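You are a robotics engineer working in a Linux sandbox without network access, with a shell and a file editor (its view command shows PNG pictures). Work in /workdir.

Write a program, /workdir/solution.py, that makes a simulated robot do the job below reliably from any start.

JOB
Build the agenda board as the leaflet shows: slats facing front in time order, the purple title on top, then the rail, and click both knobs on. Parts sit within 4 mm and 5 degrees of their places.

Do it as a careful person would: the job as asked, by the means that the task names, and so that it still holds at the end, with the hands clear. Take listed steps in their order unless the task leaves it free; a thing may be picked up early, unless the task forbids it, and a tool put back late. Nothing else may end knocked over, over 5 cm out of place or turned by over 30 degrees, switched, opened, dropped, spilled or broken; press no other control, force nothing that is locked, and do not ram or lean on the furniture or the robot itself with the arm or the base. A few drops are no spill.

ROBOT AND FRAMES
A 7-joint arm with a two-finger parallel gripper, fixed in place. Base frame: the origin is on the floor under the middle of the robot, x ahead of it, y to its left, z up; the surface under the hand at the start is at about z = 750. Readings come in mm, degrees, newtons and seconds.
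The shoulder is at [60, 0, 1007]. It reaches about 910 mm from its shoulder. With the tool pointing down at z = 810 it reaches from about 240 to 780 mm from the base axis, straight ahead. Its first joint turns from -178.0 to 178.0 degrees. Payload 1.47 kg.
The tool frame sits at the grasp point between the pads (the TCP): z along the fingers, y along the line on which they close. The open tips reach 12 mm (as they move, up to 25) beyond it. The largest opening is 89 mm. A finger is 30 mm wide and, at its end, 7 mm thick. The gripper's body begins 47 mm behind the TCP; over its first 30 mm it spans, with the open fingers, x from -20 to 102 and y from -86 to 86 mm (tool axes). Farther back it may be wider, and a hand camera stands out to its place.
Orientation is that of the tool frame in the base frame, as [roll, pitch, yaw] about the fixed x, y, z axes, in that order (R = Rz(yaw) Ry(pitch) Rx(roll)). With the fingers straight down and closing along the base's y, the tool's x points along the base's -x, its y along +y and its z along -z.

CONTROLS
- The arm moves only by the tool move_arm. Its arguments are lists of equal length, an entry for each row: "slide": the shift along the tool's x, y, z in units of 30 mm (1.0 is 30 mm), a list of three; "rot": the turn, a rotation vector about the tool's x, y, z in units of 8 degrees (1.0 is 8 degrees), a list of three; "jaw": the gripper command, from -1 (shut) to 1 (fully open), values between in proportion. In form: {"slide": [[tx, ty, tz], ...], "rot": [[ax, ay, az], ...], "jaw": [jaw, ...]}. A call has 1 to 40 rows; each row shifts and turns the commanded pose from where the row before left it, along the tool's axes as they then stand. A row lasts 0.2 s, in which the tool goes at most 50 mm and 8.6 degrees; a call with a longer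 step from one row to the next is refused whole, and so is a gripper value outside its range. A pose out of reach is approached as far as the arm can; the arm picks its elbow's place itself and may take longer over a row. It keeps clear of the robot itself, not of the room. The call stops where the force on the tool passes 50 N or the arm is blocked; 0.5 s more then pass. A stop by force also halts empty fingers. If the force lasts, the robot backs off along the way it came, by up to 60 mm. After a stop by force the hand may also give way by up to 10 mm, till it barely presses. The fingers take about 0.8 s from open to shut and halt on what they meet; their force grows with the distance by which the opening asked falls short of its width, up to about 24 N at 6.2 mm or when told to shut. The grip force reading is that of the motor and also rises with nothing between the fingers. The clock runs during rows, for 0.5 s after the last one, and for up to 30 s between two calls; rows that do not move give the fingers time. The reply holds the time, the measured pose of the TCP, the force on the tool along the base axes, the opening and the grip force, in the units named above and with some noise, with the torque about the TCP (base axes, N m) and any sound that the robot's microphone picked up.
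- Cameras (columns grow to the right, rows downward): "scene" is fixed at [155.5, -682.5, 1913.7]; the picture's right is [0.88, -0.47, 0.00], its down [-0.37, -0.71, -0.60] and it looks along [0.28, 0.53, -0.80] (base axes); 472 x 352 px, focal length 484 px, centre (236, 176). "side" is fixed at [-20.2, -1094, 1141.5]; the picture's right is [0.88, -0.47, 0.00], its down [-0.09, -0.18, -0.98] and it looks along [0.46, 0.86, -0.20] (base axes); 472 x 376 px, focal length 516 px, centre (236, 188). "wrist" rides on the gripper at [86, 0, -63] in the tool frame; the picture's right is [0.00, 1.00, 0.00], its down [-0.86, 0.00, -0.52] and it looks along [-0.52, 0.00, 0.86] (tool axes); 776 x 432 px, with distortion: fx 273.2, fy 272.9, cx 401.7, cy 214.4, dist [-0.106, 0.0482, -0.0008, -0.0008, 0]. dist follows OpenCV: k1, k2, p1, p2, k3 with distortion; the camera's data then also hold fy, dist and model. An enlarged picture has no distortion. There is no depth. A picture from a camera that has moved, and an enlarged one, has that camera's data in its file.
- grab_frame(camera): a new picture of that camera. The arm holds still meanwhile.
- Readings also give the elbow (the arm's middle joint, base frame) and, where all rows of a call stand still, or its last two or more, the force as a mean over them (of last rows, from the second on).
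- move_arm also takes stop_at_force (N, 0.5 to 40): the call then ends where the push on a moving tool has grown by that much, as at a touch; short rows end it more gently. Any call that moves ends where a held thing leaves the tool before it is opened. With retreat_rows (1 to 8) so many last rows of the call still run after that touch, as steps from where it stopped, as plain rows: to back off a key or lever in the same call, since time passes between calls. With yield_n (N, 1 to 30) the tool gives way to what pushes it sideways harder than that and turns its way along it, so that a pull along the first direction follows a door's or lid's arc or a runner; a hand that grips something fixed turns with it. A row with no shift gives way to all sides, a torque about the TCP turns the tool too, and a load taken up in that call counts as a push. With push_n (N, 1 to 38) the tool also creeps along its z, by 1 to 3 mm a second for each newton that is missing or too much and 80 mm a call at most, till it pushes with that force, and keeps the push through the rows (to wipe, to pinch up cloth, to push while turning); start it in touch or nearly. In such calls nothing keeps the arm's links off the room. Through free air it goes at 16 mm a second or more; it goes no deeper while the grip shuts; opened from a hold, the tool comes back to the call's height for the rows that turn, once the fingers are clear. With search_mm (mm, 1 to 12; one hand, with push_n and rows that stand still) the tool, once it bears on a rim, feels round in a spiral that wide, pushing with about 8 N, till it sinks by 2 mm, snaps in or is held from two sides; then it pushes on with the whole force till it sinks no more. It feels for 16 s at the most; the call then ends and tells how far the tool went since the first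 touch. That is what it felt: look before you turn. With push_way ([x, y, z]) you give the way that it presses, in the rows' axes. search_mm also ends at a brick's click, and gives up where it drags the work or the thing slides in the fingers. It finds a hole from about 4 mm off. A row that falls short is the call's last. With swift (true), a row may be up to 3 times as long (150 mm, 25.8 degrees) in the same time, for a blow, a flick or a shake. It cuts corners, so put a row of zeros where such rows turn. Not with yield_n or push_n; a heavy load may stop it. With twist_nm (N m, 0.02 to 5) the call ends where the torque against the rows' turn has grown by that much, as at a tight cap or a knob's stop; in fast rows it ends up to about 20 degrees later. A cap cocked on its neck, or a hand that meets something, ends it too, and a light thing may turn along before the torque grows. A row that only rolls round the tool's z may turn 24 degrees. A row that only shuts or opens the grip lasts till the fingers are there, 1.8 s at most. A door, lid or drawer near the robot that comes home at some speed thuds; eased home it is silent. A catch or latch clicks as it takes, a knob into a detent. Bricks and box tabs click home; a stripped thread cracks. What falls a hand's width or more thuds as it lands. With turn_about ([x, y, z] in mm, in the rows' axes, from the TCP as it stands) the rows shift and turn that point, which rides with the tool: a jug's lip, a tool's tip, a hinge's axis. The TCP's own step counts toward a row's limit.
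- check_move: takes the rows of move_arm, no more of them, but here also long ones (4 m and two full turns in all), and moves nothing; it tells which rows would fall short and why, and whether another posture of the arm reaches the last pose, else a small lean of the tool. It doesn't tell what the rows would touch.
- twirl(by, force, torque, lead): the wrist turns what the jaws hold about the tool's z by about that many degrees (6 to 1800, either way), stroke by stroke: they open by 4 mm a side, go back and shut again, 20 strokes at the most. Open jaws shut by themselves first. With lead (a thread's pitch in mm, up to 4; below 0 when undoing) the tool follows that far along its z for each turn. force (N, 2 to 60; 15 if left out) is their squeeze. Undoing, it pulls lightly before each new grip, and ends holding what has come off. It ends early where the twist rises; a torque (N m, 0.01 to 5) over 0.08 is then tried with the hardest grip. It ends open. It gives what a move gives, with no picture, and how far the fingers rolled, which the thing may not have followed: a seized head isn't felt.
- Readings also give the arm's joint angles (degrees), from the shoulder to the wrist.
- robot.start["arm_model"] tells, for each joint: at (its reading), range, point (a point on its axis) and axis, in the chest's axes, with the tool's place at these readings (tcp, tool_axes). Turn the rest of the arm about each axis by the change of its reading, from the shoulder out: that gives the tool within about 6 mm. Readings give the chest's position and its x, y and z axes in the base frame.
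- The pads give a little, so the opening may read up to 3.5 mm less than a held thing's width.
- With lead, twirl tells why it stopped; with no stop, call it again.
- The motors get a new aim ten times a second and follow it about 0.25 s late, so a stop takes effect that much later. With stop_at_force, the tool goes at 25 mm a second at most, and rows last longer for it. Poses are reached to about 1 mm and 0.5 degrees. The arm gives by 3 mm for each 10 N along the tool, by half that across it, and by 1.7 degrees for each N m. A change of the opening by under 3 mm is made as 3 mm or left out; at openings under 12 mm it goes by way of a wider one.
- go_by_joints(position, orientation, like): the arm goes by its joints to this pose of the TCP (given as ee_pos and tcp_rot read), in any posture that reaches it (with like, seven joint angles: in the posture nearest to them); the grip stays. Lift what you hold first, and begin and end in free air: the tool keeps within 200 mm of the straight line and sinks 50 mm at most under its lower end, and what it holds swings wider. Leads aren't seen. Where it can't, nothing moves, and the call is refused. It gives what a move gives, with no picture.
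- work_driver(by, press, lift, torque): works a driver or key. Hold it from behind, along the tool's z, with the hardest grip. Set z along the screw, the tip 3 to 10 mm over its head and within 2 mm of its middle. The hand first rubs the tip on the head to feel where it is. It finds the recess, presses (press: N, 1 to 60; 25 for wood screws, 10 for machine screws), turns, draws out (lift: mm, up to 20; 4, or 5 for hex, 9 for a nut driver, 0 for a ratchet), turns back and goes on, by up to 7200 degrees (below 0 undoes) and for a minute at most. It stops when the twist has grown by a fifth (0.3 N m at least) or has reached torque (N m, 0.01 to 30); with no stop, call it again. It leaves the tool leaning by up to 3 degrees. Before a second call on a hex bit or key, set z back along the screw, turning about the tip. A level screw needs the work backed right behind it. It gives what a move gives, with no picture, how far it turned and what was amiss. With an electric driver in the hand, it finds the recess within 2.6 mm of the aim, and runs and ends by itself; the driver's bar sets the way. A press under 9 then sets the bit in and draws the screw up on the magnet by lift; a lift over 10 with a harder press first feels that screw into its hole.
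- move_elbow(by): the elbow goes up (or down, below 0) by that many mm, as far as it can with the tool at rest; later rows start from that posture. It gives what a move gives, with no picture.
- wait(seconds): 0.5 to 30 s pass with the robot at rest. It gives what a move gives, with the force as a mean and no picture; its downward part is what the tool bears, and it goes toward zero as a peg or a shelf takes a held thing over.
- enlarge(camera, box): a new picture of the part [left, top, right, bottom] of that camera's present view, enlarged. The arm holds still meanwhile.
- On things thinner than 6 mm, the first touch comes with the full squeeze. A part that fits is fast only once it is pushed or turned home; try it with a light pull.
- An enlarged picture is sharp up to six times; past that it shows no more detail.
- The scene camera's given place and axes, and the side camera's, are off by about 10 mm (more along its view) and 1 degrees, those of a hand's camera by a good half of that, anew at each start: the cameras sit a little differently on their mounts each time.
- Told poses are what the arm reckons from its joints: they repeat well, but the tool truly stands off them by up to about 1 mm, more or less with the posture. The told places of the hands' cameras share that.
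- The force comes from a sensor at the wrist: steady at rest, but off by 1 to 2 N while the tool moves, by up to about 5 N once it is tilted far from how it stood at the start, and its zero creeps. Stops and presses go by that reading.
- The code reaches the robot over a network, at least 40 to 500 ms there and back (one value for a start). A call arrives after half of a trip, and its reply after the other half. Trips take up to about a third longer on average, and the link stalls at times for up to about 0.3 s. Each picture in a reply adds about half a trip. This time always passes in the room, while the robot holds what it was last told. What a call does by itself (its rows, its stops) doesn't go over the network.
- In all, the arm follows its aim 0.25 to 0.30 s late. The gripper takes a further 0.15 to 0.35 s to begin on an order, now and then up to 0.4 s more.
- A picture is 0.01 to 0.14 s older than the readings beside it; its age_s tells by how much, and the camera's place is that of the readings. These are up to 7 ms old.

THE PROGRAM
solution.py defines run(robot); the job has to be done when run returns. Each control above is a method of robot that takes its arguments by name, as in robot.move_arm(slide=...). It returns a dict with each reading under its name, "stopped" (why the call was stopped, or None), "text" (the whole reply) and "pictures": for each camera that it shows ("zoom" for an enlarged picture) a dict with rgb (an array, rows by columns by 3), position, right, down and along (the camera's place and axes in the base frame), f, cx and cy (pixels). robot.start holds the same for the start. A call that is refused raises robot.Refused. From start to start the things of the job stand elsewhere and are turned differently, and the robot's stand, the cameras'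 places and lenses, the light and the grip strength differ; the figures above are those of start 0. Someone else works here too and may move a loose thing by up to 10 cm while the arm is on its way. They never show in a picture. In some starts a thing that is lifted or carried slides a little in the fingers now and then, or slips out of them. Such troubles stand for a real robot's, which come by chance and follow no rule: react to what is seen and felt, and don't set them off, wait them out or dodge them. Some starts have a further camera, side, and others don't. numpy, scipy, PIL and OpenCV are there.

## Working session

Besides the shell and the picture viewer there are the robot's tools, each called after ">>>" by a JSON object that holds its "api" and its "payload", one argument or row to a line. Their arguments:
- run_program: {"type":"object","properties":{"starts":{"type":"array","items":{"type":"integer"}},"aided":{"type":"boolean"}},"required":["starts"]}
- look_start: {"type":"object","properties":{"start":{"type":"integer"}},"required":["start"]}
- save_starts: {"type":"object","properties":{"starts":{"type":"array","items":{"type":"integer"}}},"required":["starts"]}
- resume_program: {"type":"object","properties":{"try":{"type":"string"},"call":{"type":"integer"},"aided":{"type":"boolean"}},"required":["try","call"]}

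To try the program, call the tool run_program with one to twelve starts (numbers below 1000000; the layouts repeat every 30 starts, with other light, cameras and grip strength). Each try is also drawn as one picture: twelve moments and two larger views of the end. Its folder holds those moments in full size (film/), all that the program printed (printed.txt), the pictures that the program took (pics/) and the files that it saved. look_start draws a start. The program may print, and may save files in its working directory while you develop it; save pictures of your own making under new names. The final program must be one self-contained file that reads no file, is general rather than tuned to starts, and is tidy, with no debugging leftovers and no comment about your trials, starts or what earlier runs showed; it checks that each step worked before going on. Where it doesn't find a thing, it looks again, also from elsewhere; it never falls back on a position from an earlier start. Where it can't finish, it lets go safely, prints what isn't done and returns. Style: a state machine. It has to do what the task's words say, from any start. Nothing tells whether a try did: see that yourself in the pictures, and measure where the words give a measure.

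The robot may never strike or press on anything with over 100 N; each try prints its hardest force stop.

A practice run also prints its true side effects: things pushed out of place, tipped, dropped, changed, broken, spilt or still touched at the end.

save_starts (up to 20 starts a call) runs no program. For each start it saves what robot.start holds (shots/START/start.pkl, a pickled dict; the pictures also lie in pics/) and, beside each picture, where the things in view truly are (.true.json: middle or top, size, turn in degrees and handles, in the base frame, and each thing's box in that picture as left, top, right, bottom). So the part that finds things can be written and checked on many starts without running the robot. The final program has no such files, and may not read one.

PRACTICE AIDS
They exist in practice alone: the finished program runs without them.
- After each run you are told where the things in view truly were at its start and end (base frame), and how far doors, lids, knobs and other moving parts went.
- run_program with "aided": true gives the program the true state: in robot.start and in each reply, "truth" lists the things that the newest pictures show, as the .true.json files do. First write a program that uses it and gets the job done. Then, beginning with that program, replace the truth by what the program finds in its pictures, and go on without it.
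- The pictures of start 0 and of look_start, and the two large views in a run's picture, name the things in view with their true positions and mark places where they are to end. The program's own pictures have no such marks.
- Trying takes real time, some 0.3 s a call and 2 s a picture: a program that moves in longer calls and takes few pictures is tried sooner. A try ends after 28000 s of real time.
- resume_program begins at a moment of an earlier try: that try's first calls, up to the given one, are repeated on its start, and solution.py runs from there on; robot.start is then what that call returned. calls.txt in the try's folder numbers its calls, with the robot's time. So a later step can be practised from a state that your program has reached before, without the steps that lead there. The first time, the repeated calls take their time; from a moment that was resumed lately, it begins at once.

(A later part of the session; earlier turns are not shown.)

```bash
cd /workdir; cat src/b_vision.py src/c_survey.py
```

```text
# -------------------------------------------------------------------------------- vision

class Picture:
    """A wrist camera picture. `mount` corrects the told camera pose; `hand` masks the fingers."""

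    def __init__(self, data, mount, hand=()):
        self.rgb = np.ascontiguousarray(data["rgb"])
        self.told = np.eye(4)
        axes = np.column_stack([data["right"], data["down"], data["along"]])
        self.told[:3, :3] = Rotation.from_matrix(axes).as_matrix()
        self.told[:3, 3] = data["position"]
        self.camera = self.told @ mount
        self.focal = np.array([data["f"], data.get("fy", data["f"])])
        self.centre = np.array([data["cx"], data["cy"]]) - 0.5
        self.distortion = data.get("dist")
        self.size = np.array(self.rgb.shape[1::-1])
        self.hand = list(hand)
        self.tones = cv2.GaussianBlur(np.log(self.rgb.astype(np.float32) + 25), (0, 0), 0.8)

    def project(self, points):
        """Pixels of points in the camera's frame; what is out of view lands outside."""
        plane = np.clip(points[..., :2] / np.maximum(points[..., 2:], 1e-3), -3, 3)
        if self.distortion is not None:
            k1, k2, p1, p2 = self.distortion[:4]
            x, y = plane[..., 0], plane[..., 1]
            r2 = x * x + y * y
            gain = 1 + k1 * r2 + k2 * r2 * r2
            plane = np.stack([x * gain + 2 * p1 * x * y + p2 * (r2 + 2 * x * x),
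                              y * gain + 2 * p2 * x * y + p1 * (r2 + 2 * y * y)], axis=-1)
        return plane * self.focal + self.centre

    def inside(self, pixels, border=2.0):
        return ((pixels > border) & (pixels < self.size - 1 - border)).all(axis=-1)

    def covered(self, points, others=()):
        """Which base-frame points are behind the hand or behind other boxes."""
        return behind([*self.hand, *others], self.camera[:3, 3], points)

    def sample(self, image, points, others=()):
        """The image's values at a grid of base-frame points, and where these are in view."""
        pixels = self.project(mapped(inv(self.camera), points)).astype(np.float32)
        seen = self.inside(pixels)
        seen[seen] = ~self.covered(points[seen], others)
        return cv2.remap(image, pixels[..., 0], pixels[..., 1], cv2.INTER_LINEAR), seen


def face_grid(frame, xs, ys, zs):
    """A two-dimensional grid of points on a face; one of the three ranges is a single value."""
    grid = np.stack(np.meshgrid(xs, ys, zs, indexing="ij"), axis=-1).squeeze()
    return mapped(frame, grid)


class Sight:
    """The edges of one shape that one picture should show when the shape is near `frame`."""

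    def __init__(self, picture, shape, frame, others=()):
        self.picture = picture
        shown = shape.showing(mapped(inv(frame), picture.camera[:3, 3]))
        points = mapped(frame, shape.points[shown])
        pixels = picture.project(mapped(inv(picture.camera), points))
        shown[shown] = picture.inside(pixels, 4) & ~picture.covered(points, others)
        self.points, self.tangents = shape.points[shown], shape.tangents[shown]
        ways = np.abs(self.tangents).argmax(axis=1)
        self.weights = 1 / np.sqrt(np.bincount(ways, minlength=3)[ways] + 4)

    def pixels(self, relative):
        """Where the samples fall, the edges' normals there, and the pixels per mm."""
        points = mapped(relative, self.points)
        pixels = self.picture.project(points)
        along = self.picture.project(points + 0.01 * self.tangents @ relative[:3, :3].T) - pixels
        along /= norm(along, axis=1, keepdims=True) + 1e-12
        return pixels, along[:, ::-1] * (1, -1), self.picture.focal[0] / np.median(points[:, 2])

    def edges(self, relative, reach):
        """The picture's best edge within `reach` mm of each sample, and whether there is one."""
        pixels, normals, scale = self.pixels(relative)
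        reach = np.clip(reach * scale, 2.5, 30)
        steps = np.arange(-reach - 1, reach + 1.01, 0.5)
        along = normals[:, ::-1] * (1, -1)
        grid = (pixels[:, None, None] + steps[:, None, None] * normals[:, None, None]
                + np.arange(-2, 3)[:, None] * along[:, None, None])
        profile = np.stack([map_coordinates(self.picture.tones[..., channel],
                                            [grid[..., 1], grid[..., 0]], order=1, mode="nearest")
                            for channel in range(3)], axis=-1).mean(axis=2)
        slope = norm(profile[:, 2:] - profile[:, :-2], axis=-1)
        before, peak, after, steps = slope[:, :-2], slope[:, 1:-1], slope[:, 2:], steps[2:-2]
        merit = ((peak >= before) & (peak >= after)) * np.sqrt(peak) * np.exp(-(steps / reach) ** 2)
        best = np.arange(len(merit)), merit.argmax(axis=1)
        bend = np.minimum(before[best] - 2 * peak[best] + after[best], -1e-9)
        offsets = steps[best[1]] + np.clip(0.25 * (before[best] - after[best]) / bend, -0.5, 0.5)
        clear = (merit[best] > 0) & (peak[best] > 0.025)
        return pixels + offsets[:, None] * normals, normals, clear, scale

    def support(self, relative):
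        """The share of the samples that lie right on an edge of the picture."""
        if len(self.points) < 12:
            return 0.0
        found, normals, clear, scale = self.edges(relative, 0.8)
        misses = np.abs(((self.pixels(relative)[0] - found) * normals).sum(axis=1))
        return np.average(clear & (misses < max(0.8, 0.25 * scale)), weights=self.weights)

    def scores(self, relatives, step, tones):
        """How well each of many poses puts the samples on edges of `tones`, to `step` mm."""
        _, normals, scale = self.pixels(relatives[len(relatives) // 2])
        blur = max(1.0, 0.45 * step * scale)
        soft = cv2.GaussianBlur(tones, (0, 0), blur).reshape(*tones.shape[:2], -1)
        dy, dx = np.gradient(soft * blur, axis=(0, 1))
        tensor = np.stack([dx * dx, 2 * dx * dy, dy * dy], axis=-1).sum(axis=2)
        keep = np.linspace(0, len(normals) - 1, min(160, len(normals))).astype(int)
        nx, ny = normals[keep].T
        across, lengthwise = np.c_[nx * nx, nx * ny, ny * ny], np.c_[ny * ny, -nx * ny, nx * nx]
        scores = []
        for batch in np.array_split(relatives, len(relatives) // 2000 + 1):
            points = self.points[keep] @ batch[:, :3, :3].transpose(0, 2, 1) + batch[:, None, :3, 3]
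            pixels = self.picture.project(points)
            column, row = np.clip(np.rint(pixels), 0, self.picture.size - 1).astype(int).T
            local = tensor[row.T, column.T]
            strength = np.sqrt(np.maximum((local * (across - 2 * lengthwise)).sum(axis=-1), 0))
            scores.append(np.average(self.picture.inside(pixels) * strength / (strength + 0.04),
                                     axis=1, weights=self.weights[keep]))
        return np.concatenate(scores)


def refine(sights, relatives, sigma, start=None, reaches=(2.5, 1.5, 1.0, 0.6, 0.4)):
    """Robust least squares: the parameters for which `relatives(parameters)`, the poses of
    the sights' shapes in their cameras, fit the pictures. `sigma` is their prior spread."""
    sigma = np.maximum(sigma, 1e-6)
    values = np.zeros(len(sigma)) if start is None else np.array(start, float)
    free = np.flatnonzero(sigma > 1e-5)
    for reach in reaches:
        found = [sight.edges(relative, reach) for sight, relative in zip(sights, relatives(values))]

        def misses(trial):
            return np.concatenate([
                ((sight.picture.project(mapped(relative, sight.points)) - pixels) * normals)
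                .sum(axis=1)[clear]
                for sight, relative, (pixels, normals, clear, _)
                in zip(sights, relatives(trial), found)])

        slack = np.concatenate([np.full(clear.sum(), max(0.6, 0.3 * reach * scale))
                                for _, _, clear, scale in found])
        now = misses(values)
        slopes = np.column_stack([(misses(values + 0.01 * np.eye(len(values))[k]) - now) / 0.01
                                  for k in free])
        for _ in range(4):
            weights = 0.5 / (1 + (now / slack) ** 2) ** 2
            normal = slopes.T @ (slopes * weights[:, None]) + np.diag(sigma[free] ** -2)
            values[free] -= np.linalg.solve(
                normal, slopes.T @ (weights * now) + values[free] / sigma[free] ** 2)
            now = misses(values)
    return values


def locate(pictures, shape, guess, span, sigma, others=(), pivot=None, tones=None):
    """The shape's pose near `guess`, and the share of its edges that the pictures confirm.

    Both `span` (how far to search) and `sigma` (how freely to fit) give three shifts and three
    turns in the axes of `pivot`, by default level at the shape's middle. `tones` may turn a
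    picture into an image in which only this shape stands out."""
    if pivot is None:
        pivot = level(*mapped(guess, shape.middle))
    lever = inv(pivot) @ guess
    sights = [Sight(picture, shape, guess, others) for picture in pictures]
    sights = [sight for sight in sights if len(sight.points) >= 12]
    if not sights:
        return guess, 0.0
    arm = np.percentile(norm(mapped(lever, sights[0].points), axis=1), 80)
    travel = np.array(span) * np.repeat([1, np.radians(arm)], 3)
    step = 1.2
    while np.prod(2 * np.ceil(travel / step) + 1) > 16000:
        step *= 1.1
    changes = np.array(list(itertools.product(*[
        np.linspace(-reach, reach, 2 * int(np.ceil(way / step)) + 1)
        for reach, way in zip(span, travel)])))
    trials = np.tile(np.eye(4), (len(changes), 1, 1))
    trials[:, :3, :3] = Rotation.from_rotvec(changes[:, 3:], degrees=True).as_matrix()
    trials[:, :3, 3] = changes[:, :3]
    scores = sum(sight.scores(inv(sight.picture.camera) @ pivot @ trials @ lever, step,
                              tones(sight.picture) if tones else sight.picture.tones)
                 for sight in sights)
    best = guess, 0.0
    for _ in range(1 if tones else 3):
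        values = changes[scores.argmax()]
        scores[np.abs((changes - values) * travel / np.maximum(span, 1e-9)).max(axis=1)
               < 2.5 * step] = -1
        for reaches in ((1.5 * step, step, 1.0), (1.0, 0.6, 0.4)):
            frame = pivot @ nudge(values) @ lever
            sights = [Sight(picture, shape, frame, others) for picture in pictures]
            sights = [sight for sight in sights if len(sight.points) >= 12]
            if sights:
                values = refine(sights, lambda change: [
                    inv(sight.picture.camera) @ pivot @ nudge(change) @ lever for sight in sights],
                    sigma, values, reaches)
        frame = pivot @ nudge(values) @ lever
        support = np.mean([sight.support(inv(sight.picture.camera) @ frame)
                           for sight in sights] or [0.0])
        if support > best[1] + 0.03:
            best = frame, support
        if scores.max() < 0:
            break
    return best


def calibrate(pictures, plinth, others):
    """The correction of the camera's mount under which all pictures show one plinth."""
    mount = inv(pictures[0].told) @ pictures[0].camera
    count = len(pictures)
    sigma = [6, 6, 6, 1, 1, 1, 8, 8, 0.4, 0, 0, 3] + [0.25] * (3 * count)

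    def relatives(values):
        return [inv(picture.told @ mount @ nudge(values[:6]))
                @ pose(values[12 + 3 * k:15 + 3 * k]) @ plinth @ nudge(values[6:12])
                for k, picture in enumerate(pictures)]

    values = None
    for reaches in ((14, 10, 7, 5, 3), (3, 1.5, 1.0, 0.6, 0.6)):
        sights = [Sight(picture, PLINTH, plinth if values is None else plinth @ nudge(values[6:12]),
                        others) for picture in pictures]
        values = refine(sights, relatives, sigma, values, reaches)
        for picture in pictures:
            picture.camera = picture.told @ mount @ nudge(values[:6])
    support = min(sight.support(relative) for sight, relative in zip(sights, relatives(values)))
    return mount @ nudge(values[:6]), plinth @ nudge(values[6:12]), support


def print_contrast(picture, frame, half_length, half_depth, heights):
    """How strongly the front face of the thing at `frame` is lettered."""
    grid = face_grid(frame, np.arange(-half_length, half_length, 0.4), [-half_depth], np.arange(*heights, 0.4))
    tones, seen = picture.sample(picture.tones, grid)
    ripple = norm(tones - cv2.blur(tones, (1, 25)), axis=-1)
    return np.percentile(ripple[seen], 90) if seen.any() else 0.0


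# -------------------------------------------------------------------------------- survey

WOOD_TINT = np.log([1.0, 0.91, 0.77])


def ramp(values, low, high):
    return np.clip((values - low) / (high - low), 0, 1).astype(np.float32)


def slat_colour(rgb, white, name):
    """How much each pixel looks like the named slat, from 0 to 1."""
    balanced = cv2.GaussianBlur(rgb.astype(np.float32), (0, 0), 0.7) / white.astype(np.float32)
    hue, saturation, value = cv2.cvtColor(balanced, cv2.COLOR_RGB2HSV).transpose(2, 0, 1)
    hues = np.array(list(SLAT_HUES.values()))
    width = min(28.0, 0.5 * np.sort(np.abs(wrapped(hues - SLAT_HUES[name])))[1])
    least = {"orange": 0.55, "yellow": 0.48, "blue": 0.38}.get(name, 0.3)
    return (ramp(np.abs(wrapped(hue - SLAT_HUES[name])), width + 3, width - 5)
            * ramp(saturation, least - 0.06, least + 0.1) * ramp(value, 15, 35))


class Survey:
    """Plan views of the table from wide pictures, in which things are spotted by colour."""

    CELL = 2.5
    XS, YS = np.arange(240.0, 900.0, CELL), np.arange(-580.0, 700.0, CELL)

    def __init__(self, pictures, others=(), white=None):
        self.pictures, self.others, self.plans = pictures, others, {}
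        self.tables = [self._table_tone(picture) for picture in pictures]
        if white is None:
            white = np.exp(np.mean(self.tables, axis=0) - WOOD_TINT)
        self.white = white / white.mean()

    def _grid(self, z):
        return face_grid(np.eye(4), self.XS, self.YS, [z])

    def _table_tone(self, picture):
        """The table's colour: the commonest warm tint on its plane."""
        rgb, seen = picture.sample(picture.rgb, self._grid(TABLE)[::4, ::4])
        tones = np.log(rgb[seen] + 8.0)
        warm = tones[:, 0] - tones[:, 2]
        return np.median(tones[warm >= np.percentile(warm, 40)], axis=0)

    def _look(self, picture, table, kind):
        if kind in SLAT_HUES:
            return slat_colour(picture.rgb, self.white, kind)
        tones = np.log(cv2.GaussianBlur(picture.rgb.astype(np.float32), (0, 0), 0.7) + 8) - table
        warm, bright = tones[..., 0] - tones[..., 2], tones.mean(axis=-1)
        green = tones[..., 1] - (tones[..., 0] + tones[..., 2]) / 2
        plain = ramp(np.abs(green), 0.25, 0.15)
        if kind == "wood":
            return ramp(warm, 0.08, 0.25) * ramp(warm, 1.1, 0.8) * plain
        if kind == "metal":
            return ramp(warm, -0.06, -0.22) * ramp(warm, -0.9, -0.7) * ramp(bright, -0.9, -0.6) * plain
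        if kind == "dark":
            return ramp(bright, -0.25, -0.6) * ramp(warm, 0.0, -0.15) * plain
        if kind == "black":
            return ramp(bright, -0.55, -0.95) * ramp(warm, 0.35, 0.15)
        return np.maximum(ramp(np.abs(warm), 0.15, 0.3), ramp(bright, -0.6, -0.9))

    def plan(self, kind, z):
        """How much each cell at that height looks like the kind, and whether it was seen. A slat
        counts in any picture, all else only where every picture that shows the cell agrees."""
        if (kind, z) not in self.plans:
            views = [picture.sample(self._look(picture, table, kind), self._grid(z), self.others)
                     for picture, table in zip(self.pictures, self.tables)]
            looks, seen = map(np.array, zip(*views))
            known = seen.any(axis=0)
            look = (looks * seen).max(axis=0) if kind in SLAT_HUES else np.where(seen, looks, 1).min(axis=0)
            self.plans[kind, z] = np.float32(look * known), np.float32(known)
        return self.plans[kind, z]

    def spot(self, kind, z, length, width, rim, least=0.2):
        """Places (x, y, yaw, score) of patches of the kind and of that size with a free rim,
        the best first."""
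        look, known = self.plan(kind, z)
        layers = np.dstack([look, known, look if kind in SLAT_HUES else self.plan("any", z)[0]])
        cells = np.argwhere(look > least)
        if not len(cells):
            return []
        middle = (cells.min(axis=0) + cells.max(axis=0)) / 2
        half = int(norm(cells - middle, axis=1).max() + (length / 2 + rim) / self.CELL) + 3
        boxes = [tuple(2 * int((side / 2 + grown) / self.CELL) + 1 for side in (length, width))
                 for grown in (0, 4, 4 + rim)]
        inner, gap, outer = np.prod(boxes, axis=1)
        places = []
        step = 180.0 if length == width else np.degrees(max(9.0, width / 4) / length)
        for yaw in np.arange(0.0, 180.0, step):
            axes = np.column_stack([toward(yaw)[:2], toward(yaw + 90)[:2]])
            warp = np.c_[axes, middle - axes @ (half, half)]
            turned = cv2.warpAffine(layers, warp[::-1], (2 * half, 2 * half),
                                    flags=cv2.INTER_LINEAR | cv2.WARP_INVERSE_MAP)
            sums = [cv2.boxFilter(turned, -1, box, normalize=False) for box in boxes]
            inside, around = sums[0] / inner, (sums[2] - sums[1]) / (outer - gap)
            score = (inside[..., 0] / np.maximum(inside[..., 1], 0.8)
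                     - 0.8 * around[..., 2] / np.maximum(around[..., 1], 0.8))
            for _ in range(8):
                _, best, _, cell = cv2.minMaxLoc(score)
                if best > least:
                    x, y = warp @ (*cell, 1) * self.CELL + (self.XS[0], self.YS[0])
                    places.append((x, y, yaw, best))
                    cv2.circle(score, cell, int(max(0.4 * length, 24) / self.CELL), 0, -1)
        distinct = []
        for place in sorted(places, key=lambda place: -place[3]):
            if all(norm(np.subtract(place, other)[:2]) > max(0.4 * length, 24) for other in distinct):
                distinct.append(place)
        return distinct[:8]

    def clutter(self, near):
        """Points for whatever lies on the table around a place, the thing there left out."""
        grid = self._grid(TABLE + 15)[::3, ::3]
        away = norm(grid[..., :2] - near[:2], axis=-1)
        return grid[(self.plan("any", TABLE + 15)[0][::3, ::3] > 0.5) & (away > 26) & (away < 150)]
```

```bash
cd /workdir; cat src/d_motion.py src/e_arm.py
```

```text
# --------------------------------------------------------------------------------- reach

SHOULDER = np.array([60.0, 0.0, 1007.0])
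UPPER_ARM, FOREARM, ELBOW_OFFSET, WRIST_OFFSET, HAND_LENGTH = 297.6, 351.1, 77.5, 76.0, 247.0
LEAST_STRETCH, MOST_STRETCH, MOST_ROLL = 190.0, 641.0, 163.0
FULL_OPENING, FINGER_REACH = 89.0, 25.0
DOWN = rolled(180)
HAND_BODY = np.array([box((-30, 30), (-52, 52), (-100, -47)), box((-38, 38), (-52, 52), (-154, -100)),
                      box((-56, -33), (-17, 17), (-122, -84)), box((-38, 38), (-38, 38), (-200, -154)),
                      pose((92.7, 0, -74), (0, -31, 0)) @ box((-14, 14), (-22, 22), (-14, 14)),
                      pose((65, 0, -105), (0, -42, 0)) @ box((-36, 36), (-15, 15), (-7, 7))])


def finger_boxes(opening):
    """The fingers and their links in the tool frame; the tips draw back as they open."""
    half = opening / 2
    tip = FINGER_REACH - 13 * (opening / FULL_OPENING) ** 2
    sections = [((half, half + 9), (tip - 12, tip)), ((half, half + 13), (tip - 40, tip - 12)),
                ((0.6 * half + 4, half + 28), (-36, tip - 40)), ((8, 0.7 * half + 55), (-57, -32))]
    return np.array([box((-15, 15), side * np.array(ys), zs) for ys, zs in sections for side in (1, -1)])


def aimed(position, heading, tilt):
    """The tool pointing down with its camera toward `heading`, then tilted that way."""
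    return level(*position, heading) @ DOWN @ pitched(tilt)


def heading_of(tool):
    return bearing(tool[:3, 1]) + 90


def azimuth(point):
    return bearing(point - SHOULDER)


def stretch(tools):
    """The least distance from shoulder to wrist with which the tool poses are reached."""
    axis = tools[..., :3, 2]
    back = SHOULDER - tools[..., :3, 3] + HAND_LENGTH * axis
    return norm(back - WRIST_OFFSET * across(back, axis), axis=-1)


def posture(tools):
    """With the elbow up: the wrist, the elbow, and the way from the tool's axis to the wrist."""
    axis = tools[..., :3, 2]
    top = tools[..., :3, 3] - HAND_LENGTH * axis
    forearm_end = SHOULDER
    for _ in range(3):
        offset = across(forearm_end - top, axis)
        wrist = top + WRIST_OFFSET * offset
        line, length = unit(wrist - SHOULDER), norm(wrist - SHOULDER, axis=-1, keepdims=True)
        foot = np.clip((length + (UPPER_ARM ** 2 - FOREARM ** 2) / length) / 2, -UPPER_ARM, UPPER_ARM)
        elbow = SHOULDER + foot * line + np.sqrt(UPPER_ARM ** 2 - foot ** 2) * across(UP, line)
        forearm_end = elbow + ELBOW_OFFSET * across(elbow - SHOULDER + UP, unit(wrist - elbow))
    return wrist, elbow, offset


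def wrist_roll(tools):
    """The last joint's angle, which is zero with the camera facing away from the robot."""
    offset = posture(tools)[2]
    return np.degrees(np.arctan2((offset * tools[..., :3, 1]).sum(axis=-1),
                                 -(offset * tools[..., :3, 0]).sum(axis=-1)))


def spare_reach(tools):
    """How far the poses are from the arm's limits: mm of stretch or degrees of roll."""
    span = stretch(tools)
    return min(MOST_STRETCH - span.max(), span.min() - LEAST_STRETCH,
               MOST_ROLL - np.abs(wrist_roll(tools)).max())


def within_reach(tools):
    """The poses, drawn toward or away from the robot as far as the arm's stretch needs."""
    tools = tools.copy()
    for _ in range(3):
        span = stretch(tools)[..., None]
        outward = across(tools[..., :3, 3] - SHOULDER, UP)
        tools[..., :3, 3] += outward * (np.clip(span, LEAST_STRETCH, MOST_STRETCH) - span)
    return tools


def link_boxes(start, end, upward, width, height, overhang):
    along = unit(end - start)
    upward = across(upward, along)
    length = norm(end - start, axis=-1, keepdims=True) / 2 + overhang
    boxes = np.tile(np.eye(4), (len(along), 1, 1))
    boxes[:, :3] = np.stack([along * length, np.cross(upward, along) * width, upward * height,
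                             (start + end) / 2], axis=-1)
    return boxes


def body_boxes(tools, carried):
    """For each tool pose the boxes of arm and hand; `carried` adds boxes in the tool frame."""
    wrist, elbow, offset = posture(tools)
    links = [link_boxes(wrist - WRIST_OFFSET * offset, wrist, tools[:, :3, 2], 55, 47, 40),
             link_boxes(wrist, elbow, UP, 65, 52, 0), link_boxes(elbow, SHOULDER, UP, 65, 55, 0)]
    return np.concatenate([tools[:, None] @ np.concatenate([HAND_BODY, carried]),
                           np.stack(links, axis=1)], axis=1)


def line_between(start, goal, step, turn_step, unwind=False):
    """Poses after `start` up to `goal`. With `unwind` the tool turns about the vertical the
    way round that keeps the last joint off its stop, else the short way."""
    turn = 0.0
    if unwind:
        wanted = azimuth(goal[:3, 3]) - azimuth(start[:3, 3]) - wrist_roll(goal) + wrist_roll(start)
        turn = wanted + wrapped(heading_of(goal) - heading_of(start) - wanted)
    lean = turn_of(inv(start) @ level(yaw=-turn) @ goal)
    way = goal[:3, 3] - start[:3, 3]
    count = int(max(norm(way) / step, (abs(turn) + norm(lean)) / turn_step)) + 1
    shares = np.arange(1, count + 1)[:, None] / count
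    poses = np.tile(np.eye(4), (count, 1, 1))
    poses[:, :3, :3] = (Rotation.from_rotvec(shares * turn * UP, degrees=True).as_matrix()
                        @ start[:3, :3] @ Rotation.from_rotvec(shares * lean, degrees=True).as_matrix())
    poses[:, :3, 3] = start[:3, 3] + shares * way
    return poses


def plan_route(start, goal, carried, obstacles, margin=18.0):
    """The shortest route by up to two waypoints that keeps clear of the obstacles, as legs of
    poses; None if there is none. Near a tight end, that end's own gap is enough."""
    ends = np.array([start, goal])
    end_gaps = gaps(body_boxes(ends, carried), obstacles)

    def leg(first, last):
        poses = within_reach(line_between(first, last, 20.0, 4.0, unwind=True))
        poses[-1] = last
        away = norm(poses[:, None, :3, 3] - ends[:, :3, 3], axis=-1)
        needed = np.minimum(margin, (end_gaps - 1 + 0.1 * away).min(axis=1))
        return poses if (gaps(body_boxes(poses, carried), obstacles) >= needed).all() else None

    shifts = np.array([(0, 0, height) + side * toward(angle) for height in (0, 50, 110, 220)
                       for side, count in ((0, 1), (70, 8), (170, 8))
                       for angle in np.arange(count) * 45.0])
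    options = [np.array([end, *within_reach(np.array([pose(shift) @ end for shift in shifts[1:]]))])
               for end in ends]
    leaving = functools.cache(lambda k: leg(start, options[0][k]))
    arriving = functools.cache(lambda k: leg(options[1][k], goal))
    detours = norm(shifts * (1.5, 1.5, 1), axis=1)
    lengths = (detours[:, None] + detours
               + norm(options[0][:, None, :3, 3] - options[1][:, :3, 3], axis=-1))
    tried = 0
    for out, back in zip(*np.unravel_index(np.argsort(lengths, axis=None), lengths.shape)):
        if (out and leaving(out) is None) or (back and arriving(back) is None):
            continue
        middle = leg(options[0][out], options[1][back])
        if middle is not None:
            return [leaving(out)] * bool(out) + [middle] + [arriving(back)] * bool(back)
        tried += 1
        if tried > 1500:
            break
    return None


# ----------------------------------------------------------------------------------- arm

class Trouble(Exception):
    """A step did not work."""


class Arm:
    """The robot's controls in terms of poses: `tool` is where the tool is, `aim` where it was sent."""

    def __init__(self, robot):
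        self.robot = robot
        self.sounds = ""
        self._note(robot.start)
        self.aim, self.opening = self.tool, FULL_OPENING
        self.mount = np.eye(4)
        self.wide_angle = Picture(robot.start["pictures"]["wrist"], self.mount)
        self.lens = inv(self.tool) @ self.wide_angle.told

    def _note(self, reply):
        self.tool = pose(reply["ee_pos"])
        self.tool[:3, :3] = Rotation.from_euler("xyz", reply["tcp_rot"], degrees=True).as_matrix()
        self.width, self.elbow = reply["width"], np.array(reply["elbow"])
        self.force = np.array(reply["contact_force"])
        self.sounds += str(reply.get("heard", ""))

    def follow(self, poses, **options):
        """Sends the tool through the poses, one a row; false if it was stopped on the way."""
        for first in range(0, len(poses), 40):
            rows = np.array(poses[first:first + 40])
            steps = inv(np.array([self.aim, *rows[:-1]])) @ rows
            reply = self.robot.move_arm(slide=(steps[:, :3, 3] / 30).tolist(),
                                        rot=[(turn_of(step) / 8).tolist() for step in steps],
                                        jaw=[2 * self.opening / FULL_OPENING - 1] * len(rows), **options)
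            self._note(reply)
            if reply["stopped"]:
                way = np.vstack([line_between(start, goal, 0.25, 0.25)
                                 for start, goal in zip([self.aim, *rows], rows)])
                marks = np.array([(0, 0, 0, 1), (100, 0, 0, 1), (0, 100, 0, 1)]).T
                self.aim = way[norm((way - self.tool) @ marks, axis=(1, 2)).argmin()]
                return False
            self.aim = rows[-1]
        return True

    def slide(self, *goals, step=40.0, **options):
        """Goes in straight lines through the goals, `step` mm a row."""
        return self.follow([row for start, goal in zip([self.aim, *goals], goals)
                            for row in line_between(start, goal, step, min(8.0, step))], **options)

    def settle(self, goal, focus=(0, 0, 0)):
        """Shifts the aim until the tool's point `focus` stands where `goal` puts it. The arm
        turns in steps of half a degree, so only shifts can do that."""
        for gain in (1.0, 0.6):
            error = mapped(goal, focus) - mapped(self.tool, focus)
            if norm(error) < 0.85:
                break
            self.follow([pose(gain * error) @ self.aim] * 2)

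    def travel(self, goal, obstacles, load=NOTHING):
        """Goes to the goal on a free route, with the boxes `load` in the hand."""
        legs = plan_route(self.aim, goal, np.concatenate([finger_boxes(self.width), load]), obstacles)
        if legs is None:
            raise Trouble("there is no free route")
        for poses in legs:
            if not self.slide(*poses[::-2][::-1], step=48.0):
                raise Trouble("the arm was stopped on its way")
        if norm(self.elbow - posture(goal)[1]) > 90:
            self._note(self.robot.move_elbow(by=200))
        error = (self.tool - goal)[:3, 3]
        self.aim = pose(error * (1.0 if norm(error) > 3 else 0.3)) @ self.aim
        if norm(error) > 8:
            raise Trouble("the arm fell short")

    def unfold(self, goal):
        """Rises and goes by the joints to the goal, so that the elbow is up."""
        self.slide(within_reach(raised(self.aim, max(0.0, goal[2, 3] - self.aim[2, 3]))))
        self._note(self.robot.go_by_joints(
            position=goal[:3, 3].tolist(),
            orientation=Rotation.from_matrix(goal[:3, :3]).as_euler("xyz", degrees=True).tolist(),
            like=[azimuth(goal[:3, 3]), -20, 0, 110, 0, 60, float(wrist_roll(goal))]))
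        self.aim = goal

    def set_opening(self, opening):
        if opening != self.opening:
            self.opening = opening
            self.follow([self.aim])

    def _picture(self, data):
        picture = Picture(data, self.mount)
        self.tool = picture.told @ inv(self.lens)
        picture.hand = list(self.tool @ np.concatenate([finger_boxes(self.width), HAND_BODY[:1]]))
        return picture

    def wide_picture(self):
        return self._picture(self.robot.grab_frame(camera="wrist")["pictures"]["wrist"])

    def close_picture(self, points, margin):
        """An enlarged picture of the points, as far as they are in view, and `margin` mm around."""
        around = (points[:, None] + margin * np.vstack([np.eye(3), -np.eye(3)])).reshape(-1, 3)
        pixels = self.wide_angle.project(mapped(inv(self.tool @ self.lens @ self.mount), around))
        size = self.wide_angle.size
        low, high = np.clip(pixels.min(axis=0), 0, size), np.clip(pixels.max(axis=0), 0, size)
        half = np.maximum(high - low, size / 6) / 2
        middle = np.clip((low + high) / 2, half, size - half)
        corners = np.rint([*middle - half, *middle + half]).astype(int).tolist()
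        return self._picture(self.robot.enlarge(camera="wrist", box=corners)["pictures"]["zoom"])

    def overlook(self, eye, target, turn=0.0):
        """The tool pose that puts the camera at `eye`, or as near as it gets, looking at `target`;
        `turn` is the camera's heading relative to the way from the robot."""
        heading = azimuth(eye) + turn
        ahead = np.degrees(np.arctan2((target - eye) @ toward(heading), eye[2] - target[2]))
        tool = aimed((0, 0, 0), heading, np.clip(ahead + 18, 0, 45))
        tool[:3, 3] = eye - mapped(tool, self.lens[:3, 3])
        return within_reach(tool)
```

```bash
cd /workdir; cat src/f_grasps.py dev/wrap.py
```

```text
# -------------------------------------------------------------------------------- grasps

@dataclass(eq=False)
class Grasp:
    frame: np.ndarray       # the tool's pose in the part's frame
    width: float            # the part's width between the fingers
    opening: float          # the opening with which the fingers come and go
    hover: float            # the rise of the tool at which the fingers are clear of the part
    cost: float


def grasp(shape, heading, tilt, offset, lowest, width, opening, cost):
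    """A grasp `offset` mm toward the camera, with the fingers' lowest corner at height `lowest`."""
    depth = FINGER_REACH * np.cos(np.radians(tilt)) + 15 * abs(np.sin(np.radians(tilt)))
    frame = aimed(offset * toward(heading) + (lowest + depth) * UP, heading, tilt)
    return Grasp(frame, width, opening, shape.high[2] - lowest + 9, cost)


@dataclass(eq=False)
class Kind:
    shape: Shape
    grasps: list
    symmetries: tuple       # the turns about the vertical under which the part stays the same
    lift: float             # the rise that takes it clear of where it lay
    peek: tuple             # the shift, toward the camera and across, that bares its place


POSTS = Kind(POST, [grasp(POST, heading, tilt, 0, POST_HEIGHT - 38, width, width + 16, cost)
                    for heading, width in ((0, 18), (90, 24), (180, 18), (270, 24))
                    for tilt, cost in ((0, 0.5), (10, 0), (20, 0), (28, 0.5), (35, 1.5))],
             (0,), 39, (-40, 0))
SLATS = Kind(SLAT, [grasp(SLAT, heading, tilt, offset, 5, 5, 18, cost) for heading in (0, 180)
                    for tilt, offset, cost in ((20, 8, 0), (25, 18, 1), (16, 2, 1.5))],
             (0,), 34, (0, 0))
RAILS = Kind(RAIL, [grasp(RAIL, 0, tilt, offset, -6, 22, 40, cost)
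                    for tilt, offset, cost in ((20, 30, 0), (30, 30, 1), (10, 42, 2))],
             (0, 180), 32, (0, 28))
KNOBS = Kind(KNOB, [grasp(KNOB, 0, tilt, 0, 3.5, 25, 42, cost)
                    for tilt, cost in ((10, 0.5), (20, 0), (30, 1), (38, 3))],
             tuple(range(0, 360, 15)), 45, (-28, 0))
KINDS = {"post": POSTS, "rail": RAILS, "knob": KNOBS, **dict.fromkeys(SLAT_HUES, SLATS)}


@dataclass(eq=False)
class Move:
    """One part's way from where it is to a place, in one grasp."""
    grasp: Grasp
    source: np.ndarray
    place: np.ndarray
    rise: float             # the height above the place from which the part is put in
    cost: float
    final: bool = True      # false where the part is only set down to be grasped anew


def strain(tools, opening, obstacles):
    """A cost for tool poses near the arm's limits or near obstacles; infinite if impossible."""
    spare = spare_reach(tools)
    if spare < 0:
        return np.inf
    gap = gaps(body_boxes(tools, finger_boxes(opening)), obstacles).min()
    return 30 / (spare + 6) + 8 / gap if gap > 2.5 else np.inf


def plan_move(kind, source, place, rise, obstacles, grasps=None):
    """The easiest move of a part from `source` to `place`, or None."""
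    def easiest(frame, grip, heights):
        frames = [frame @ level(yaw=turn) for turn in kind.symmetries]
        costs = [strain(np.array([raised(frame, height) for height in heights]) @ grip.frame,
                        grip.opening, obstacles) for frame in frames]
        return frames[np.argmin(costs)], min(costs)

    moves = []
    for grip in grasps or kind.grasps:
        start, first = easiest(source, grip, (0, max(kind.lift, grip.hover)))
        end, second = easiest(place, grip, np.linspace(0, max(rise, grip.hover), 5))
        moves.append(Move(grip, start, end, rise, grip.cost + first + second))
    return min((move for move in moves if move.cost < np.inf), key=lambda move: move.cost, default=None)


# ======================= dev instrumentation =======================
import pickle as _pk, time as _time, traceback as _tb
np.set_printoptions(precision=2, suppress=True, linewidth=200)
_LOG = open('log.txt', 'w', buffering=1)
_N = dict(call=0, loc=0, pic=0, t=0.0, t0=_time.time())
def log(*a): print(*a, file=_LOG)
def _fmt(T): return f'{T[:3,3]} r{Rotation.from_matrix(T[:3,:3]).as_euler("xyz",degrees=True)}'
_SH = {id(v): k for k, v in globals().items() if isinstance(v, Shape)}
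def overlay(pic, shape, frames, others=()):
    im = pic.rgb[:, :, ::-1].copy()
    for fr, col in frames:
        s = Sight(pic, shape, fr, others)
        for u, v in pic.project(mapped(inv(pic.camera) @ fr, s.points)) if len(s.points) else ():
            cv2.circle(im, (int(u * 16), int(v * 16)), 14, col, -1, cv2.LINE_AA, 4)
    return im
def _dump(pic):
    d = dict(pic.__dict__); d.pop('tones'); d['rgb'] = cv2.imencode('.png', pic.rgb)[1]; return d
_locate = locate
def locate(pictures, shape, guess, span, sigma, others=(), pivot=None, tones=None):
    t = _time.time(); at, sup = _locate(pictures, shape, guess, span, sigma, others, pivot, tones)
    _N['loc'] += 1; n = f"L{_N['loc']:03d}_{_SH.get(id(shape))}"
    P = pivot if pivot is not None else level(*mapped(guess, shape.middle)); d = inv(P) @ at @ inv(guess) @ P
    log(f'  {n} sup {sup:.2f} d {d[:3,3]} r {turn_of(d)} at {_fmt(at)} {_time.time()-t:.1f}s')
    cv2.imwrite(n + '.jpg', overlay(pictures[0], shape, [(guess, (0, 0, 255)), (at, (0, 255, 0))], others))
    _pk.dump(dict(pics=[_dump(p) for p in pictures], shape=_SH.get(id(shape)), guess=guess, span=span, sigma=sigma, others=others, pivot=pivot,
                  tones=tones is not None, name=_B.step.name if _B.step else None, white=_B.white, at=at, sup=sup), open(n + '.pkl', 'wb'))
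    return at, sup
_calibrate = calibrate
def calibrate(*a):
    r = _calibrate(*a); log('  calib', r[0][:3, 3], turn_of(r[0]), _fmt(r[1]), round(r[2], 2)); return r
_pc = print_contrast
def print_contrast(*a):
    r = _pc(*a); log('  print', round(float(r), 3)); return r
_spot = Survey.spot
def _spot2(self, *a, **k):
    t = _time.time(); r = _spot(self, *a, **k); log('  spot', a[0], ' '.join(f'({x:.0f},{y:.0f},{w:.0f};{s:.2f})' for x, y, w, s in r), f'{_time.time()-t:.1f}s'); return r
Survey.spot = _spot2
_route = plan_route
def plan_route(*a, **k):
    t = _time.time(); r = _route(*a, **k)
    log('  route', None if r is None else [l[-1][:3, 3].round() for l in r], f'{_time.time()-t:.1f}s'); return r
class _Proxy:
    def __init__(s, r): s._r = r; s.start = r.start; s.Refused = r.Refused
    def __getattr__(s, n):
        f = getattr(s._r, n)
        def g(**k):
            r = f(**k); _N['call'] += 1
            if 'ee_pos' in r:
                _N['t'] = r['time']
                log(f"   #{_N['call']} {r['time']} {n[:4]}{len(k.get('slide',()))} {k.get('stop_at_force','')} {r['ee_pos']} {r['tcp_rot']} F{r['contact_force']} w{r['width']} j3,7 {r['joint angles'][2]},{r['joint angles'][6]} {r.get('heard','')} {(r['stopped'] or '')[:110]}")
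            else:
                p = list(r['pictures'].values())[0]; log(f"   #{_N['call']} {n} {k.get('box','')} {p['rgb'].shape} f{p['f']}")
            for t in (r.get('truth') or ()) if _N.get('truth', 1) else ():
                key = (t['name'], tuple(t['centre']), t['yaw'], t['tilt'])
                if key not in _SEEN: _SEEN.add(key); log('     truth', *key)
            return r
        return g
_SEEN = set()
for _s in State:
    if hasattr(Builder, _s.name.lower()):
        def _w(f, nm):
            def g(self):
                log(f"== {nm} {self.step.name if self.step else ''} call {_N['call']} real {_time.time()-_N['t0']:.0f}")
                try: r = f(self)
                except Trouble as e: log('!! TROUBLE', nm, e); raise
                if nm == 'SURVEY': _pk.dump([_dump(p) for p in self.plan_view.pictures], open(f'survey{self.surveys}.pkl', 'wb'))
                if nm == 'STUDY': _pk.dump((self.arm.mount, self.plinth, self.white), open('study.pkl', 'wb'))
                if nm == 'PLAN' and self.move: log('  grasp', _fmt(self.move.grasp.frame), 'cost', round(self.move.cost, 1), 'final', self.move.final)
                return r
            return g
        setattr(Builder, _s.name.lower(), _w(getattr(Builder, _s.name.lower()), _s.name))
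def run(robot):
    global _B
    _B = Builder(_Proxy(robot))
    try: _B.run()
    except Exception: log(_tb.format_exc()); print(_tb.format_exc()[-600:])
    log('END real', round(_time.time() - _N['t0']), 'sim', _N['t'])
```

```bash
cd /workdir; cat src/g_builder.py
```

```text
# ------------------------------------------------------------------------------- builder

class State(enum.Enum):
    SURVEY = enum.auto()
    STUDY = enum.auto()
    FIND = enum.auto()
    PLAN = enum.auto()
    PICK = enum.auto()
    CARRY = enum.auto()
    INSERT = enum.auto()
    CHECK = enum.auto()
    RECOVER = enum.auto()
    FINISH = enum.auto()
    DONE = enum.auto()


@dataclass(eq=False)
class Step:
    name: str
    seat: np.ndarray        # where the part belongs, in the plinth's frame
    done: bool = False
    failures: int = 0


TABLE_BOX = box((0, 1400), (-1000, 1000), (TABLE - 100, TABLE))
LOW_THINGS = raised(TABLE_BOX, 30)
EYE_HEIGHT = 1135.0
SURVEY_EYES = [((470, -210), (470, 290)), ((560, -330), (400, 30), (560, 400)),
               ((620, -100), (380, -300), (620, 220), (330, 420))]
POST_SEATS = [level(SOCKET_X, 0, SOCKET_FLOOR, 180), level(-SOCKET_X, 0, SOCKET_FLOOR, 0)]


class Builder:
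    """The state machine. Each state is a method that returns the next state."""

    def __init__(self, robot):
        self.arm = Arm(robot)
        self.steps = []
        self.surveys = 0
        self.plan_view = self.white = self.plinth = None
        self.fixtures = NOTHING
        self.leads = {name: [] for name in KINDS}      # rough poses from the survey
        self.loose = {name: [] for name in KINDS}      # exact poses of parts yet to be used
        self.move = self.held = None

    def run(self):
        state = State.SURVEY
        while state is not State.DONE:
            try:
                state = getattr(self, state.name.lower())()
            except Trouble as trouble:
                print(f"{state.name}: {trouble}")
                state = State.RECOVER

    # What is known

    @property
    def step(self):
        return next((step for step in self.steps if not step.done), None)

    @property
    def kind(self):
        return KINDS[self.step.name]

    def needed(self, name):
        return sum(step.name == name and not step.done for step in self.steps)

    def things(self, besides=None):
        """The boxes of all that is known to stand on the table, but the part at `besides`."""
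        standing = [(step.name, self.plinth @ step.seat) for step in self.steps if step.done]
        for name, found in self.loose.items():
            count = self.needed(name) - (self.held is not None and name == self.step.name)
            standing += [(name, at) for at in [*found, *self.leads[name]][:count]]
        boxes = [at @ KINDS[name].shape.boxes for name, at in standing
                 if besides is None or norm((at - besides)[:3, 3]) > 6]
        if self.plinth is not None:
            boxes.append(self.plinth @ PLINTH.boxes)
        return np.concatenate([self.fixtures, *boxes])

    def travel(self, goal):
        load = NOTHING if self.held is None else self.held @ self.kind.shape.boxes
        self.arm.travel(goal, np.concatenate([[LOW_THINGS], self.things()]), load)

    # Looking

    def colour_of(self, name):
        """For a slat, the function that makes it stand out in a picture."""
        return (lambda picture: slat_colour(picture.rgb, self.white, name)) if name in SLAT_HUES else None

    def look_at(self, shape, at, margin, eye):
        self.arm.set_opening(FULL_OPENING)
        self.travel(self.arm.overlook(eye, mapped(at, shape.middle)))
        return self.arm.close_picture(mapped(at, shape.corners), margin)

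    def free_eye(self, shape, at, way, distance):
        """A camera place with a free view of the shape, if possible toward `way` from it."""
        points, middle = mapped(at, shape.points[::5]), mapped(at, shape.middle)
        eyes = [middle + distance * toward(way + turn) + (EYE_HEIGHT - middle[2]) * UP
                for turn in (0, 35, -35, 70, -70, 110, -110)]
        others = self.things(besides=at)
        hidden = [behind(others, eye, points).mean() + 0.04 * k for k, eye in enumerate(eyes)]
        return eyes[np.argmin(hidden)]

    def measure(self, picture, name, guess, span, turns=(0,)):
        """The exact pose of an upright part near `guess`, or None if the picture doesn't show it."""
        shape, others = KINDS[name].shape, self.things(besides=guess)
        spin = 0 if shape is KNOB else 1
        at, support = max((locate([picture], shape, guess @ level(yaw=turn),
                                  (span, span, 0, 0, 0, spin * 0.6 * span),
                                  (span, span, 0.7, 0.2, 0.2, spin * span), others,
                                  tones=self.colour_of(name)) for turn in turns),
                          key=lambda result: result[1])
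        return at if support > 0.55 else None

    def examine(self, name, guess):
        """Looks closely at a lead; the exact pose of the part there, or None."""
        shape = KINDS[name].shape
        way = azimuth(guess[:3, 3]) + 180
        if shape is SLAT:
            guess = guess @ level(yaw=180 * (guess[:3, 1] @ toward(way) > 0))
            way = bearing(-guess[:3, 1])
        picture = self.look_at(shape, guess, 25, self.free_eye(shape, guess, way, 120 if shape is SLAT else 70))
        return self.measure(picture, name, guess, 14, (0, 180) if shape is POST else (0,))

    def gauge(self, pictures):
        """Measures how the part sits in the hand, where it can slide and tip between the pads."""
        tool, shape = self.arm.tool, self.kind.shape
        pivot = aimed(tool[:3, 3], heading_of(tool), 0)
        best = self.held, 0.0
        for span in (0, 6):
            at, support = locate(pictures, shape, tool @ self.held, (span, 1.2, span, 0, span, 0),
                                 (2, 1, 2, 0.2, 2, 0.3), pivot=pivot, tones=self.colour_of(self.step.name))
            if support > best[1] + 0.08:
                best = inv(tool) @ at, support
            if support > 0.8:
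                break
        if best[1] < 0.45:
            raise Trouble(f"the {self.step.name} doesn't show in the hand")
        self.held = best[0]

    # The states

    def survey(self):
        """Takes wide pictures of the whole table and spots what lies there."""
        pictures = []
        self.arm.set_opening(FULL_OPENING)
        for x, y in SURVEY_EYES[self.surveys % len(SURVEY_EYES)]:
            view = self.arm.overlook(np.array([x, y, 1260.0]), np.array([x + 110.0, y, TABLE]))
            if self.surveys or pictures:
                self.travel(view)
            else:
                self.arm.unfold(view)
            pictures.append(self.arm.wide_picture())
        self.surveys += 1
        self.plan_view = Survey(pictures, white=self.white)
        self.white = self.plan_view.white
        if self.plinth is None:
            return State.STUDY
        self.spot_parts()
        return State.FIND

    def spot_parts(self):
        def spotted(z, *patch):
            return [level(x, y, TABLE + z, yaw) for x, y, yaw, _ in self.plan_view.spot(*patch)
                    if (np.abs(mapped(inv(self.plinth), (x, y, 0))[:2]) > PLINTH.high[:2]).any()]

        blocks = spotted(0, "wood", TABLE + 30, 110, 60, 12)
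        self.fixtures = np.array([block @ box((-60, 60), (-35, 35), (0, 36)) for block in blocks[:1]]).reshape(-1, 4, 4)
        self.loose = {name: [] for name in KINDS}
        for name in filter(self.needed, KINDS):
            if name == "post":
                self.leads[name] = [block @ level(yaw=turn) @ level(-BLOCK_SOCKET_X, 0, HOLDER_FLOOR)
                                    for block in blocks for turn in (0, 180)]
            elif name == "rail":
                self.leads[name] = spotted(REST_HEIGHT, "metal", TABLE + 22, 248, 22, 10)
            elif name == "knob":
                self.leads[name] = spotted(0, "black", TABLE + 15, 24, 24, 16)
            else:
                self.leads[name] = spotted(HOLDER_FLOOR, name, TABLE + 27, 200, 6, 10)

    def study(self):
        """Looks at the plinth from all sides: its pose, its front, and the camera's mount."""
        for x, y, yaw, _ in self.plan_view.spot("dark", TABLE + 22, 270, 110, 14):
            guess, pictures, sightings = level(x, y, TABLE, yaw), [], []
            for side, turn in (((0, -190), 40), ((150, 0), -100), ((0, 190), -40), ((-150, 0), 100)):
                self.travel(self.arm.overlook(mapped(guess, (*side, EYE_HEIGHT + 10 - TABLE)),
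                                              guess[:3, 3], turn))
                pictures.append(self.arm.close_picture(mapped(guess, PLINTH.corners), 35))
                at, support = locate(pictures[-1:], PLINTH, guess, (28, 28, 0, 0, 0, 7), (20, 20, 6, 1, 1, 6))
                sightings.append([*at[:2, 3], yaw + turn_of(inv(guess) @ at)[2]])
                if support < 0.45:
                    break
            else:
                x, y, yaw = np.mean(sightings, axis=0)
                mount, plinth, support = calibrate(pictures, level(x, y, TABLE, yaw), ())
                if support > 0.6:
                    break
        else:
            raise Trouble("the plinth was not found")
        self.arm.mount = mount
        for picture in self.plan_view.pictures:
            picture.camera = picture.told @ mount
        lettering = [print_contrast(picture, plinth @ level(yaw=turn), 80, 55, (4, 16))
                     for picture, turn in ((pictures[0], 0), (pictures[2], 180))]
        self.plinth = plinth @ level(yaw=180 * np.argmax(lettering))
        seats = sorted(POST_SEATS, key=lambda seat: -norm((self.plinth @ seat)[:2, 3] - SHOULDER[:2]))
        self.steps = [*[Step("post", seat) for seat in seats],
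                      *[Step(name, level(z=PLINTH_HEIGHT + k * SLAT_HEIGHT)) for k, name in enumerate(SLAT_HUES)],
                      Step("rail", level(z=POST_TOP)),
                      *[Step("knob", seat @ level(PIN_X, 0, POST_HEIGHT + RAIL_HEIGHT)) for seat in seats]]
        self.spot_parts()
        return State.FIND

    def find(self):
        """Measures the next part; of the posts both, since either may go first."""
        if self.step is None:
            return State.FINISH
        name = self.step.name
        wanted = self.needed(name) if name == "post" else 1
        while len(self.loose[name]) < wanted and self.leads[name]:
            at = self.examine(name, self.leads[name][0])
            self.leads[name].pop(0)
            if at is not None:
                self.loose[name].append(at)
        if not self.loose[name]:
            raise Trouble(f"the {name} was not found")
        return State.PLAN

    def plan(self):
        """Chooses the part and the grasp."""
        place = self.plinth @ self.step.seat
        rise = (PLINTH_HEIGHT if self.kind is POSTS else POST_TOP + PIN_HEIGHT) + 9 - self.step.seat[2, 3]
        moves = [plan_move(self.kind, at, place, rise, np.concatenate([[TABLE_BOX], self.things(besides=at)]))
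                 for at in self.loose[self.step.name]]
        self.move = min(filter(None, moves), key=lambda move: move.cost, default=None)
        if self.move is None:
            raise Trouble(f"the {self.step.name} is out of reach")
        return State.PICK

    def pick(self):
        """Makes sure from close by that the part is still there, grips it and lifts it."""
        arm, name, grip, shape = self.arm, self.step.name, self.move.grasp, self.kind.shape
        arm.set_opening(grip.opening)
        self.travel(raised(self.move.source @ grip.frame, max(grip.hover, self.kind.lift)))
        source = self.measure(arm.close_picture(self.in_front(self.move.source), 10), name, self.move.source, 4)
        if source is None:
            raise Trouble(f"the {name} is no longer there")
        goal = level(*source[:3, 3], bearing(source[:3, 0])) @ grip.frame
        if not arm.slide(raised(goal, grip.hover - 2), goal, step=5, stop_at_force=4):
            raise Trouble(f"the fingers touched something beside the {name}")
        arm.set_opening(0)
        if not grip.width - 3.5 < arm.width < grip.width + 1.5:
            raise Trouble(f"the fingers missed the {name}")
        self.loose[name] = [at for at in self.loose[name] if norm((at - source)[:3, 3]) > 12]
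        error = inv(arm.tool) @ source @ grip.frame
        self.held = pose(error[:3, 3] * (1, 0, 1), turn_of(error) * (0, 1, 0)) @ inv(grip.frame)
        if not arm.slide(raised(arm.aim, self.kind.lift), step=5, stop_at_force=12):
            raise Trouble(f"the {name} did not come free")
        return State.CARRY

    def in_front(self, at):
        """Points on the part at that pose, as far as it lies on the camera's side of the fingers."""
        points = mapped(at, self.kind.shape.points)
        return points[(points - self.arm.tool[:3, 3]) @ toward(heading_of(self.arm.tool)) > -14]

    def carry(self):
        """Takes the part to just above its place, a little aside so that the place shows."""
        goal = raised(self.move.place, self.move.rise) @ inv(self.held)
        heading = heading_of(goal)
        forward, sideways = self.kind.peek
        sideways *= np.sign(toward(heading + 90) @ (SHOULDER - goal[:3, 3]))
        self.travel(pose(forward * toward(heading) + sideways * toward(heading + 90)) @ goal)
        return State.INSERT

    def align(self):
        """Measures the held part and its place in one picture; returns the place."""
        arm, place = self.arm, self.move.place
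        if self.kind is POSTS:
            anchor, shape, points = self.plinth, PLINTH, mapped(place, box_corners((-25, 25), (-25, 25), (28,)))
        else:
            ahead = mapped(place, (0, 0, 0)) + 20 * toward(heading_of(arm.tool))
            anchor = min((self.plinth @ seat for seat in POST_SEATS), key=lambda at: norm(at[:2, 3] - ahead[:2]))
            shape, points = POST, mapped(anchor, box_corners((-12, 12), (-9, 9), (POST_HEIGHT, POST_HEIGHT + PIN_HEIGHT)))
        carried = self.in_front(arm.tool @ self.held)
        reach = norm(carried - arm.tool[:3, 3], axis=1)
        picture = arm.close_picture(np.vstack([points, carried[reach > reach.max() - 18]]), 5)
        self.gauge([picture, arm.close_picture(carried, 5)] if reach.max() > 60 else [picture])
        held = self.held
        others = [*arm.tool @ held @ self.kind.shape.boxes, *(self.things(besides=anchor) if shape is POST else ())]
        pivot = level(*points.mean(axis=0))
        at, support = locate([picture], shape, anchor, (5, 5, 0, 0, 0, 0), (4, 4, 0.7, 0.1, 0.1, 0.5), others, pivot)
        if support < 0.4:
            raise Trouble("the board doesn't show")
        return pose(mapped(at @ inv(anchor), pivot[:3, 3]) - pivot[:3, 3]) @ place

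    def insert(self):
        """Puts the part into its place, lets go and draws back."""
        arm, place = self.arm, self.align()
        if self.kind is SLATS:
            self.thread_slat(place)
        else:
            above = raised(place, self.move.rise - 5) @ inv(self.held)
            arm.slide(raised(above, 5), above)
            arm.settle(above, self.held[:3, 3])
        self.lower(place)
        if self.kind is KNOBS:
            self.click(place)
        arm.set_opening(self.move.grasp.opening)
        self.held = None
        self.step.done = True
        arm.slide(raised(arm.aim, max(self.move.grasp.hover, self.move.rise)), step=20)
        return State.CHECK

    def thread_slat(self, place):
        """Dips the end below the camera into its groove, then the other end."""
        arm = self.arm
        side = np.sign(place[:3, 0] @ toward(heading_of(arm.tool)))
        corner = level(side * SLAT.high[0])
        mouth = raised(place, POST_TOP + TABLE - place[2, 3]) @ corner

        def tipped(forward, height, pitch):
            return mouth @ level(side * forward, 0, height) @ pitched(side * pitch) @ inv(self.held @ corner)

        arm.slide(tipped(-2.5, 4, 4))
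        arm.settle(tipped(-2.5, 4, 4), (self.held @ corner)[:3, 3])
        offset = arm.aim @ inv(tipped(-2.5, 4, 4))
        way = [tipped(-2.5, -7, 4), tipped(1, -8, 4), tipped(1, -9, 0), tipped(0, -12, 0)]
        if not arm.slide(*offset @ way, step=2, stop_at_force=3.5):
            raise Trouble("the slat did not enter the grooves")

    def lower(self, place):
        """Lowers the part until it rests, and makes sure that it is all the way down."""
        arm, seated = self.arm, place @ inv(self.held)
        for force in (5, 9):
            arm.slide(raised(arm.aim, seated[2, 3] - arm.tool[2, 3] - 2), step=5, stop_at_force=force)
            if arm.tool[2, 3] - seated[2, 3] < 2.5:
                return
        raise Trouble(f"the {self.step.name} stopped short of its place")

    def click(self, place):
        arm = self.arm
        arm.sounds, rest = "", arm.aim
        arm.slide(raised(rest, -22), step=2, stop_at_force=21)
        arm.slide(rest, step=4)
        if "snap" not in arm.sounds:
            raise Trouble("the knob did not click")

    def check(self):
        """Looks at the board from the front: the part that was put in has to sit in its place."""
        step = [step for step in self.steps if step.done][-1]
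        shape, place = KINDS[step.name].shape, self.plinth @ step.seat
        picture = self.look_at(shape, place, 15, self.free_eye(shape, place, bearing(-self.plinth[:3, 1]), 110))
        at = self.measure(picture, step.name, place, 4)
        if at is None or difference(at, place)[0] > 4:
            print("CHECK failed", step.name)
        return State.FIND

    def recover(self):
        return State.FINISH

    def finish(self):
        print("Not done:", [step.name for step in self.steps if not step.done])
        return State.DONE


def run(robot):
    Builder(robot).run()
```

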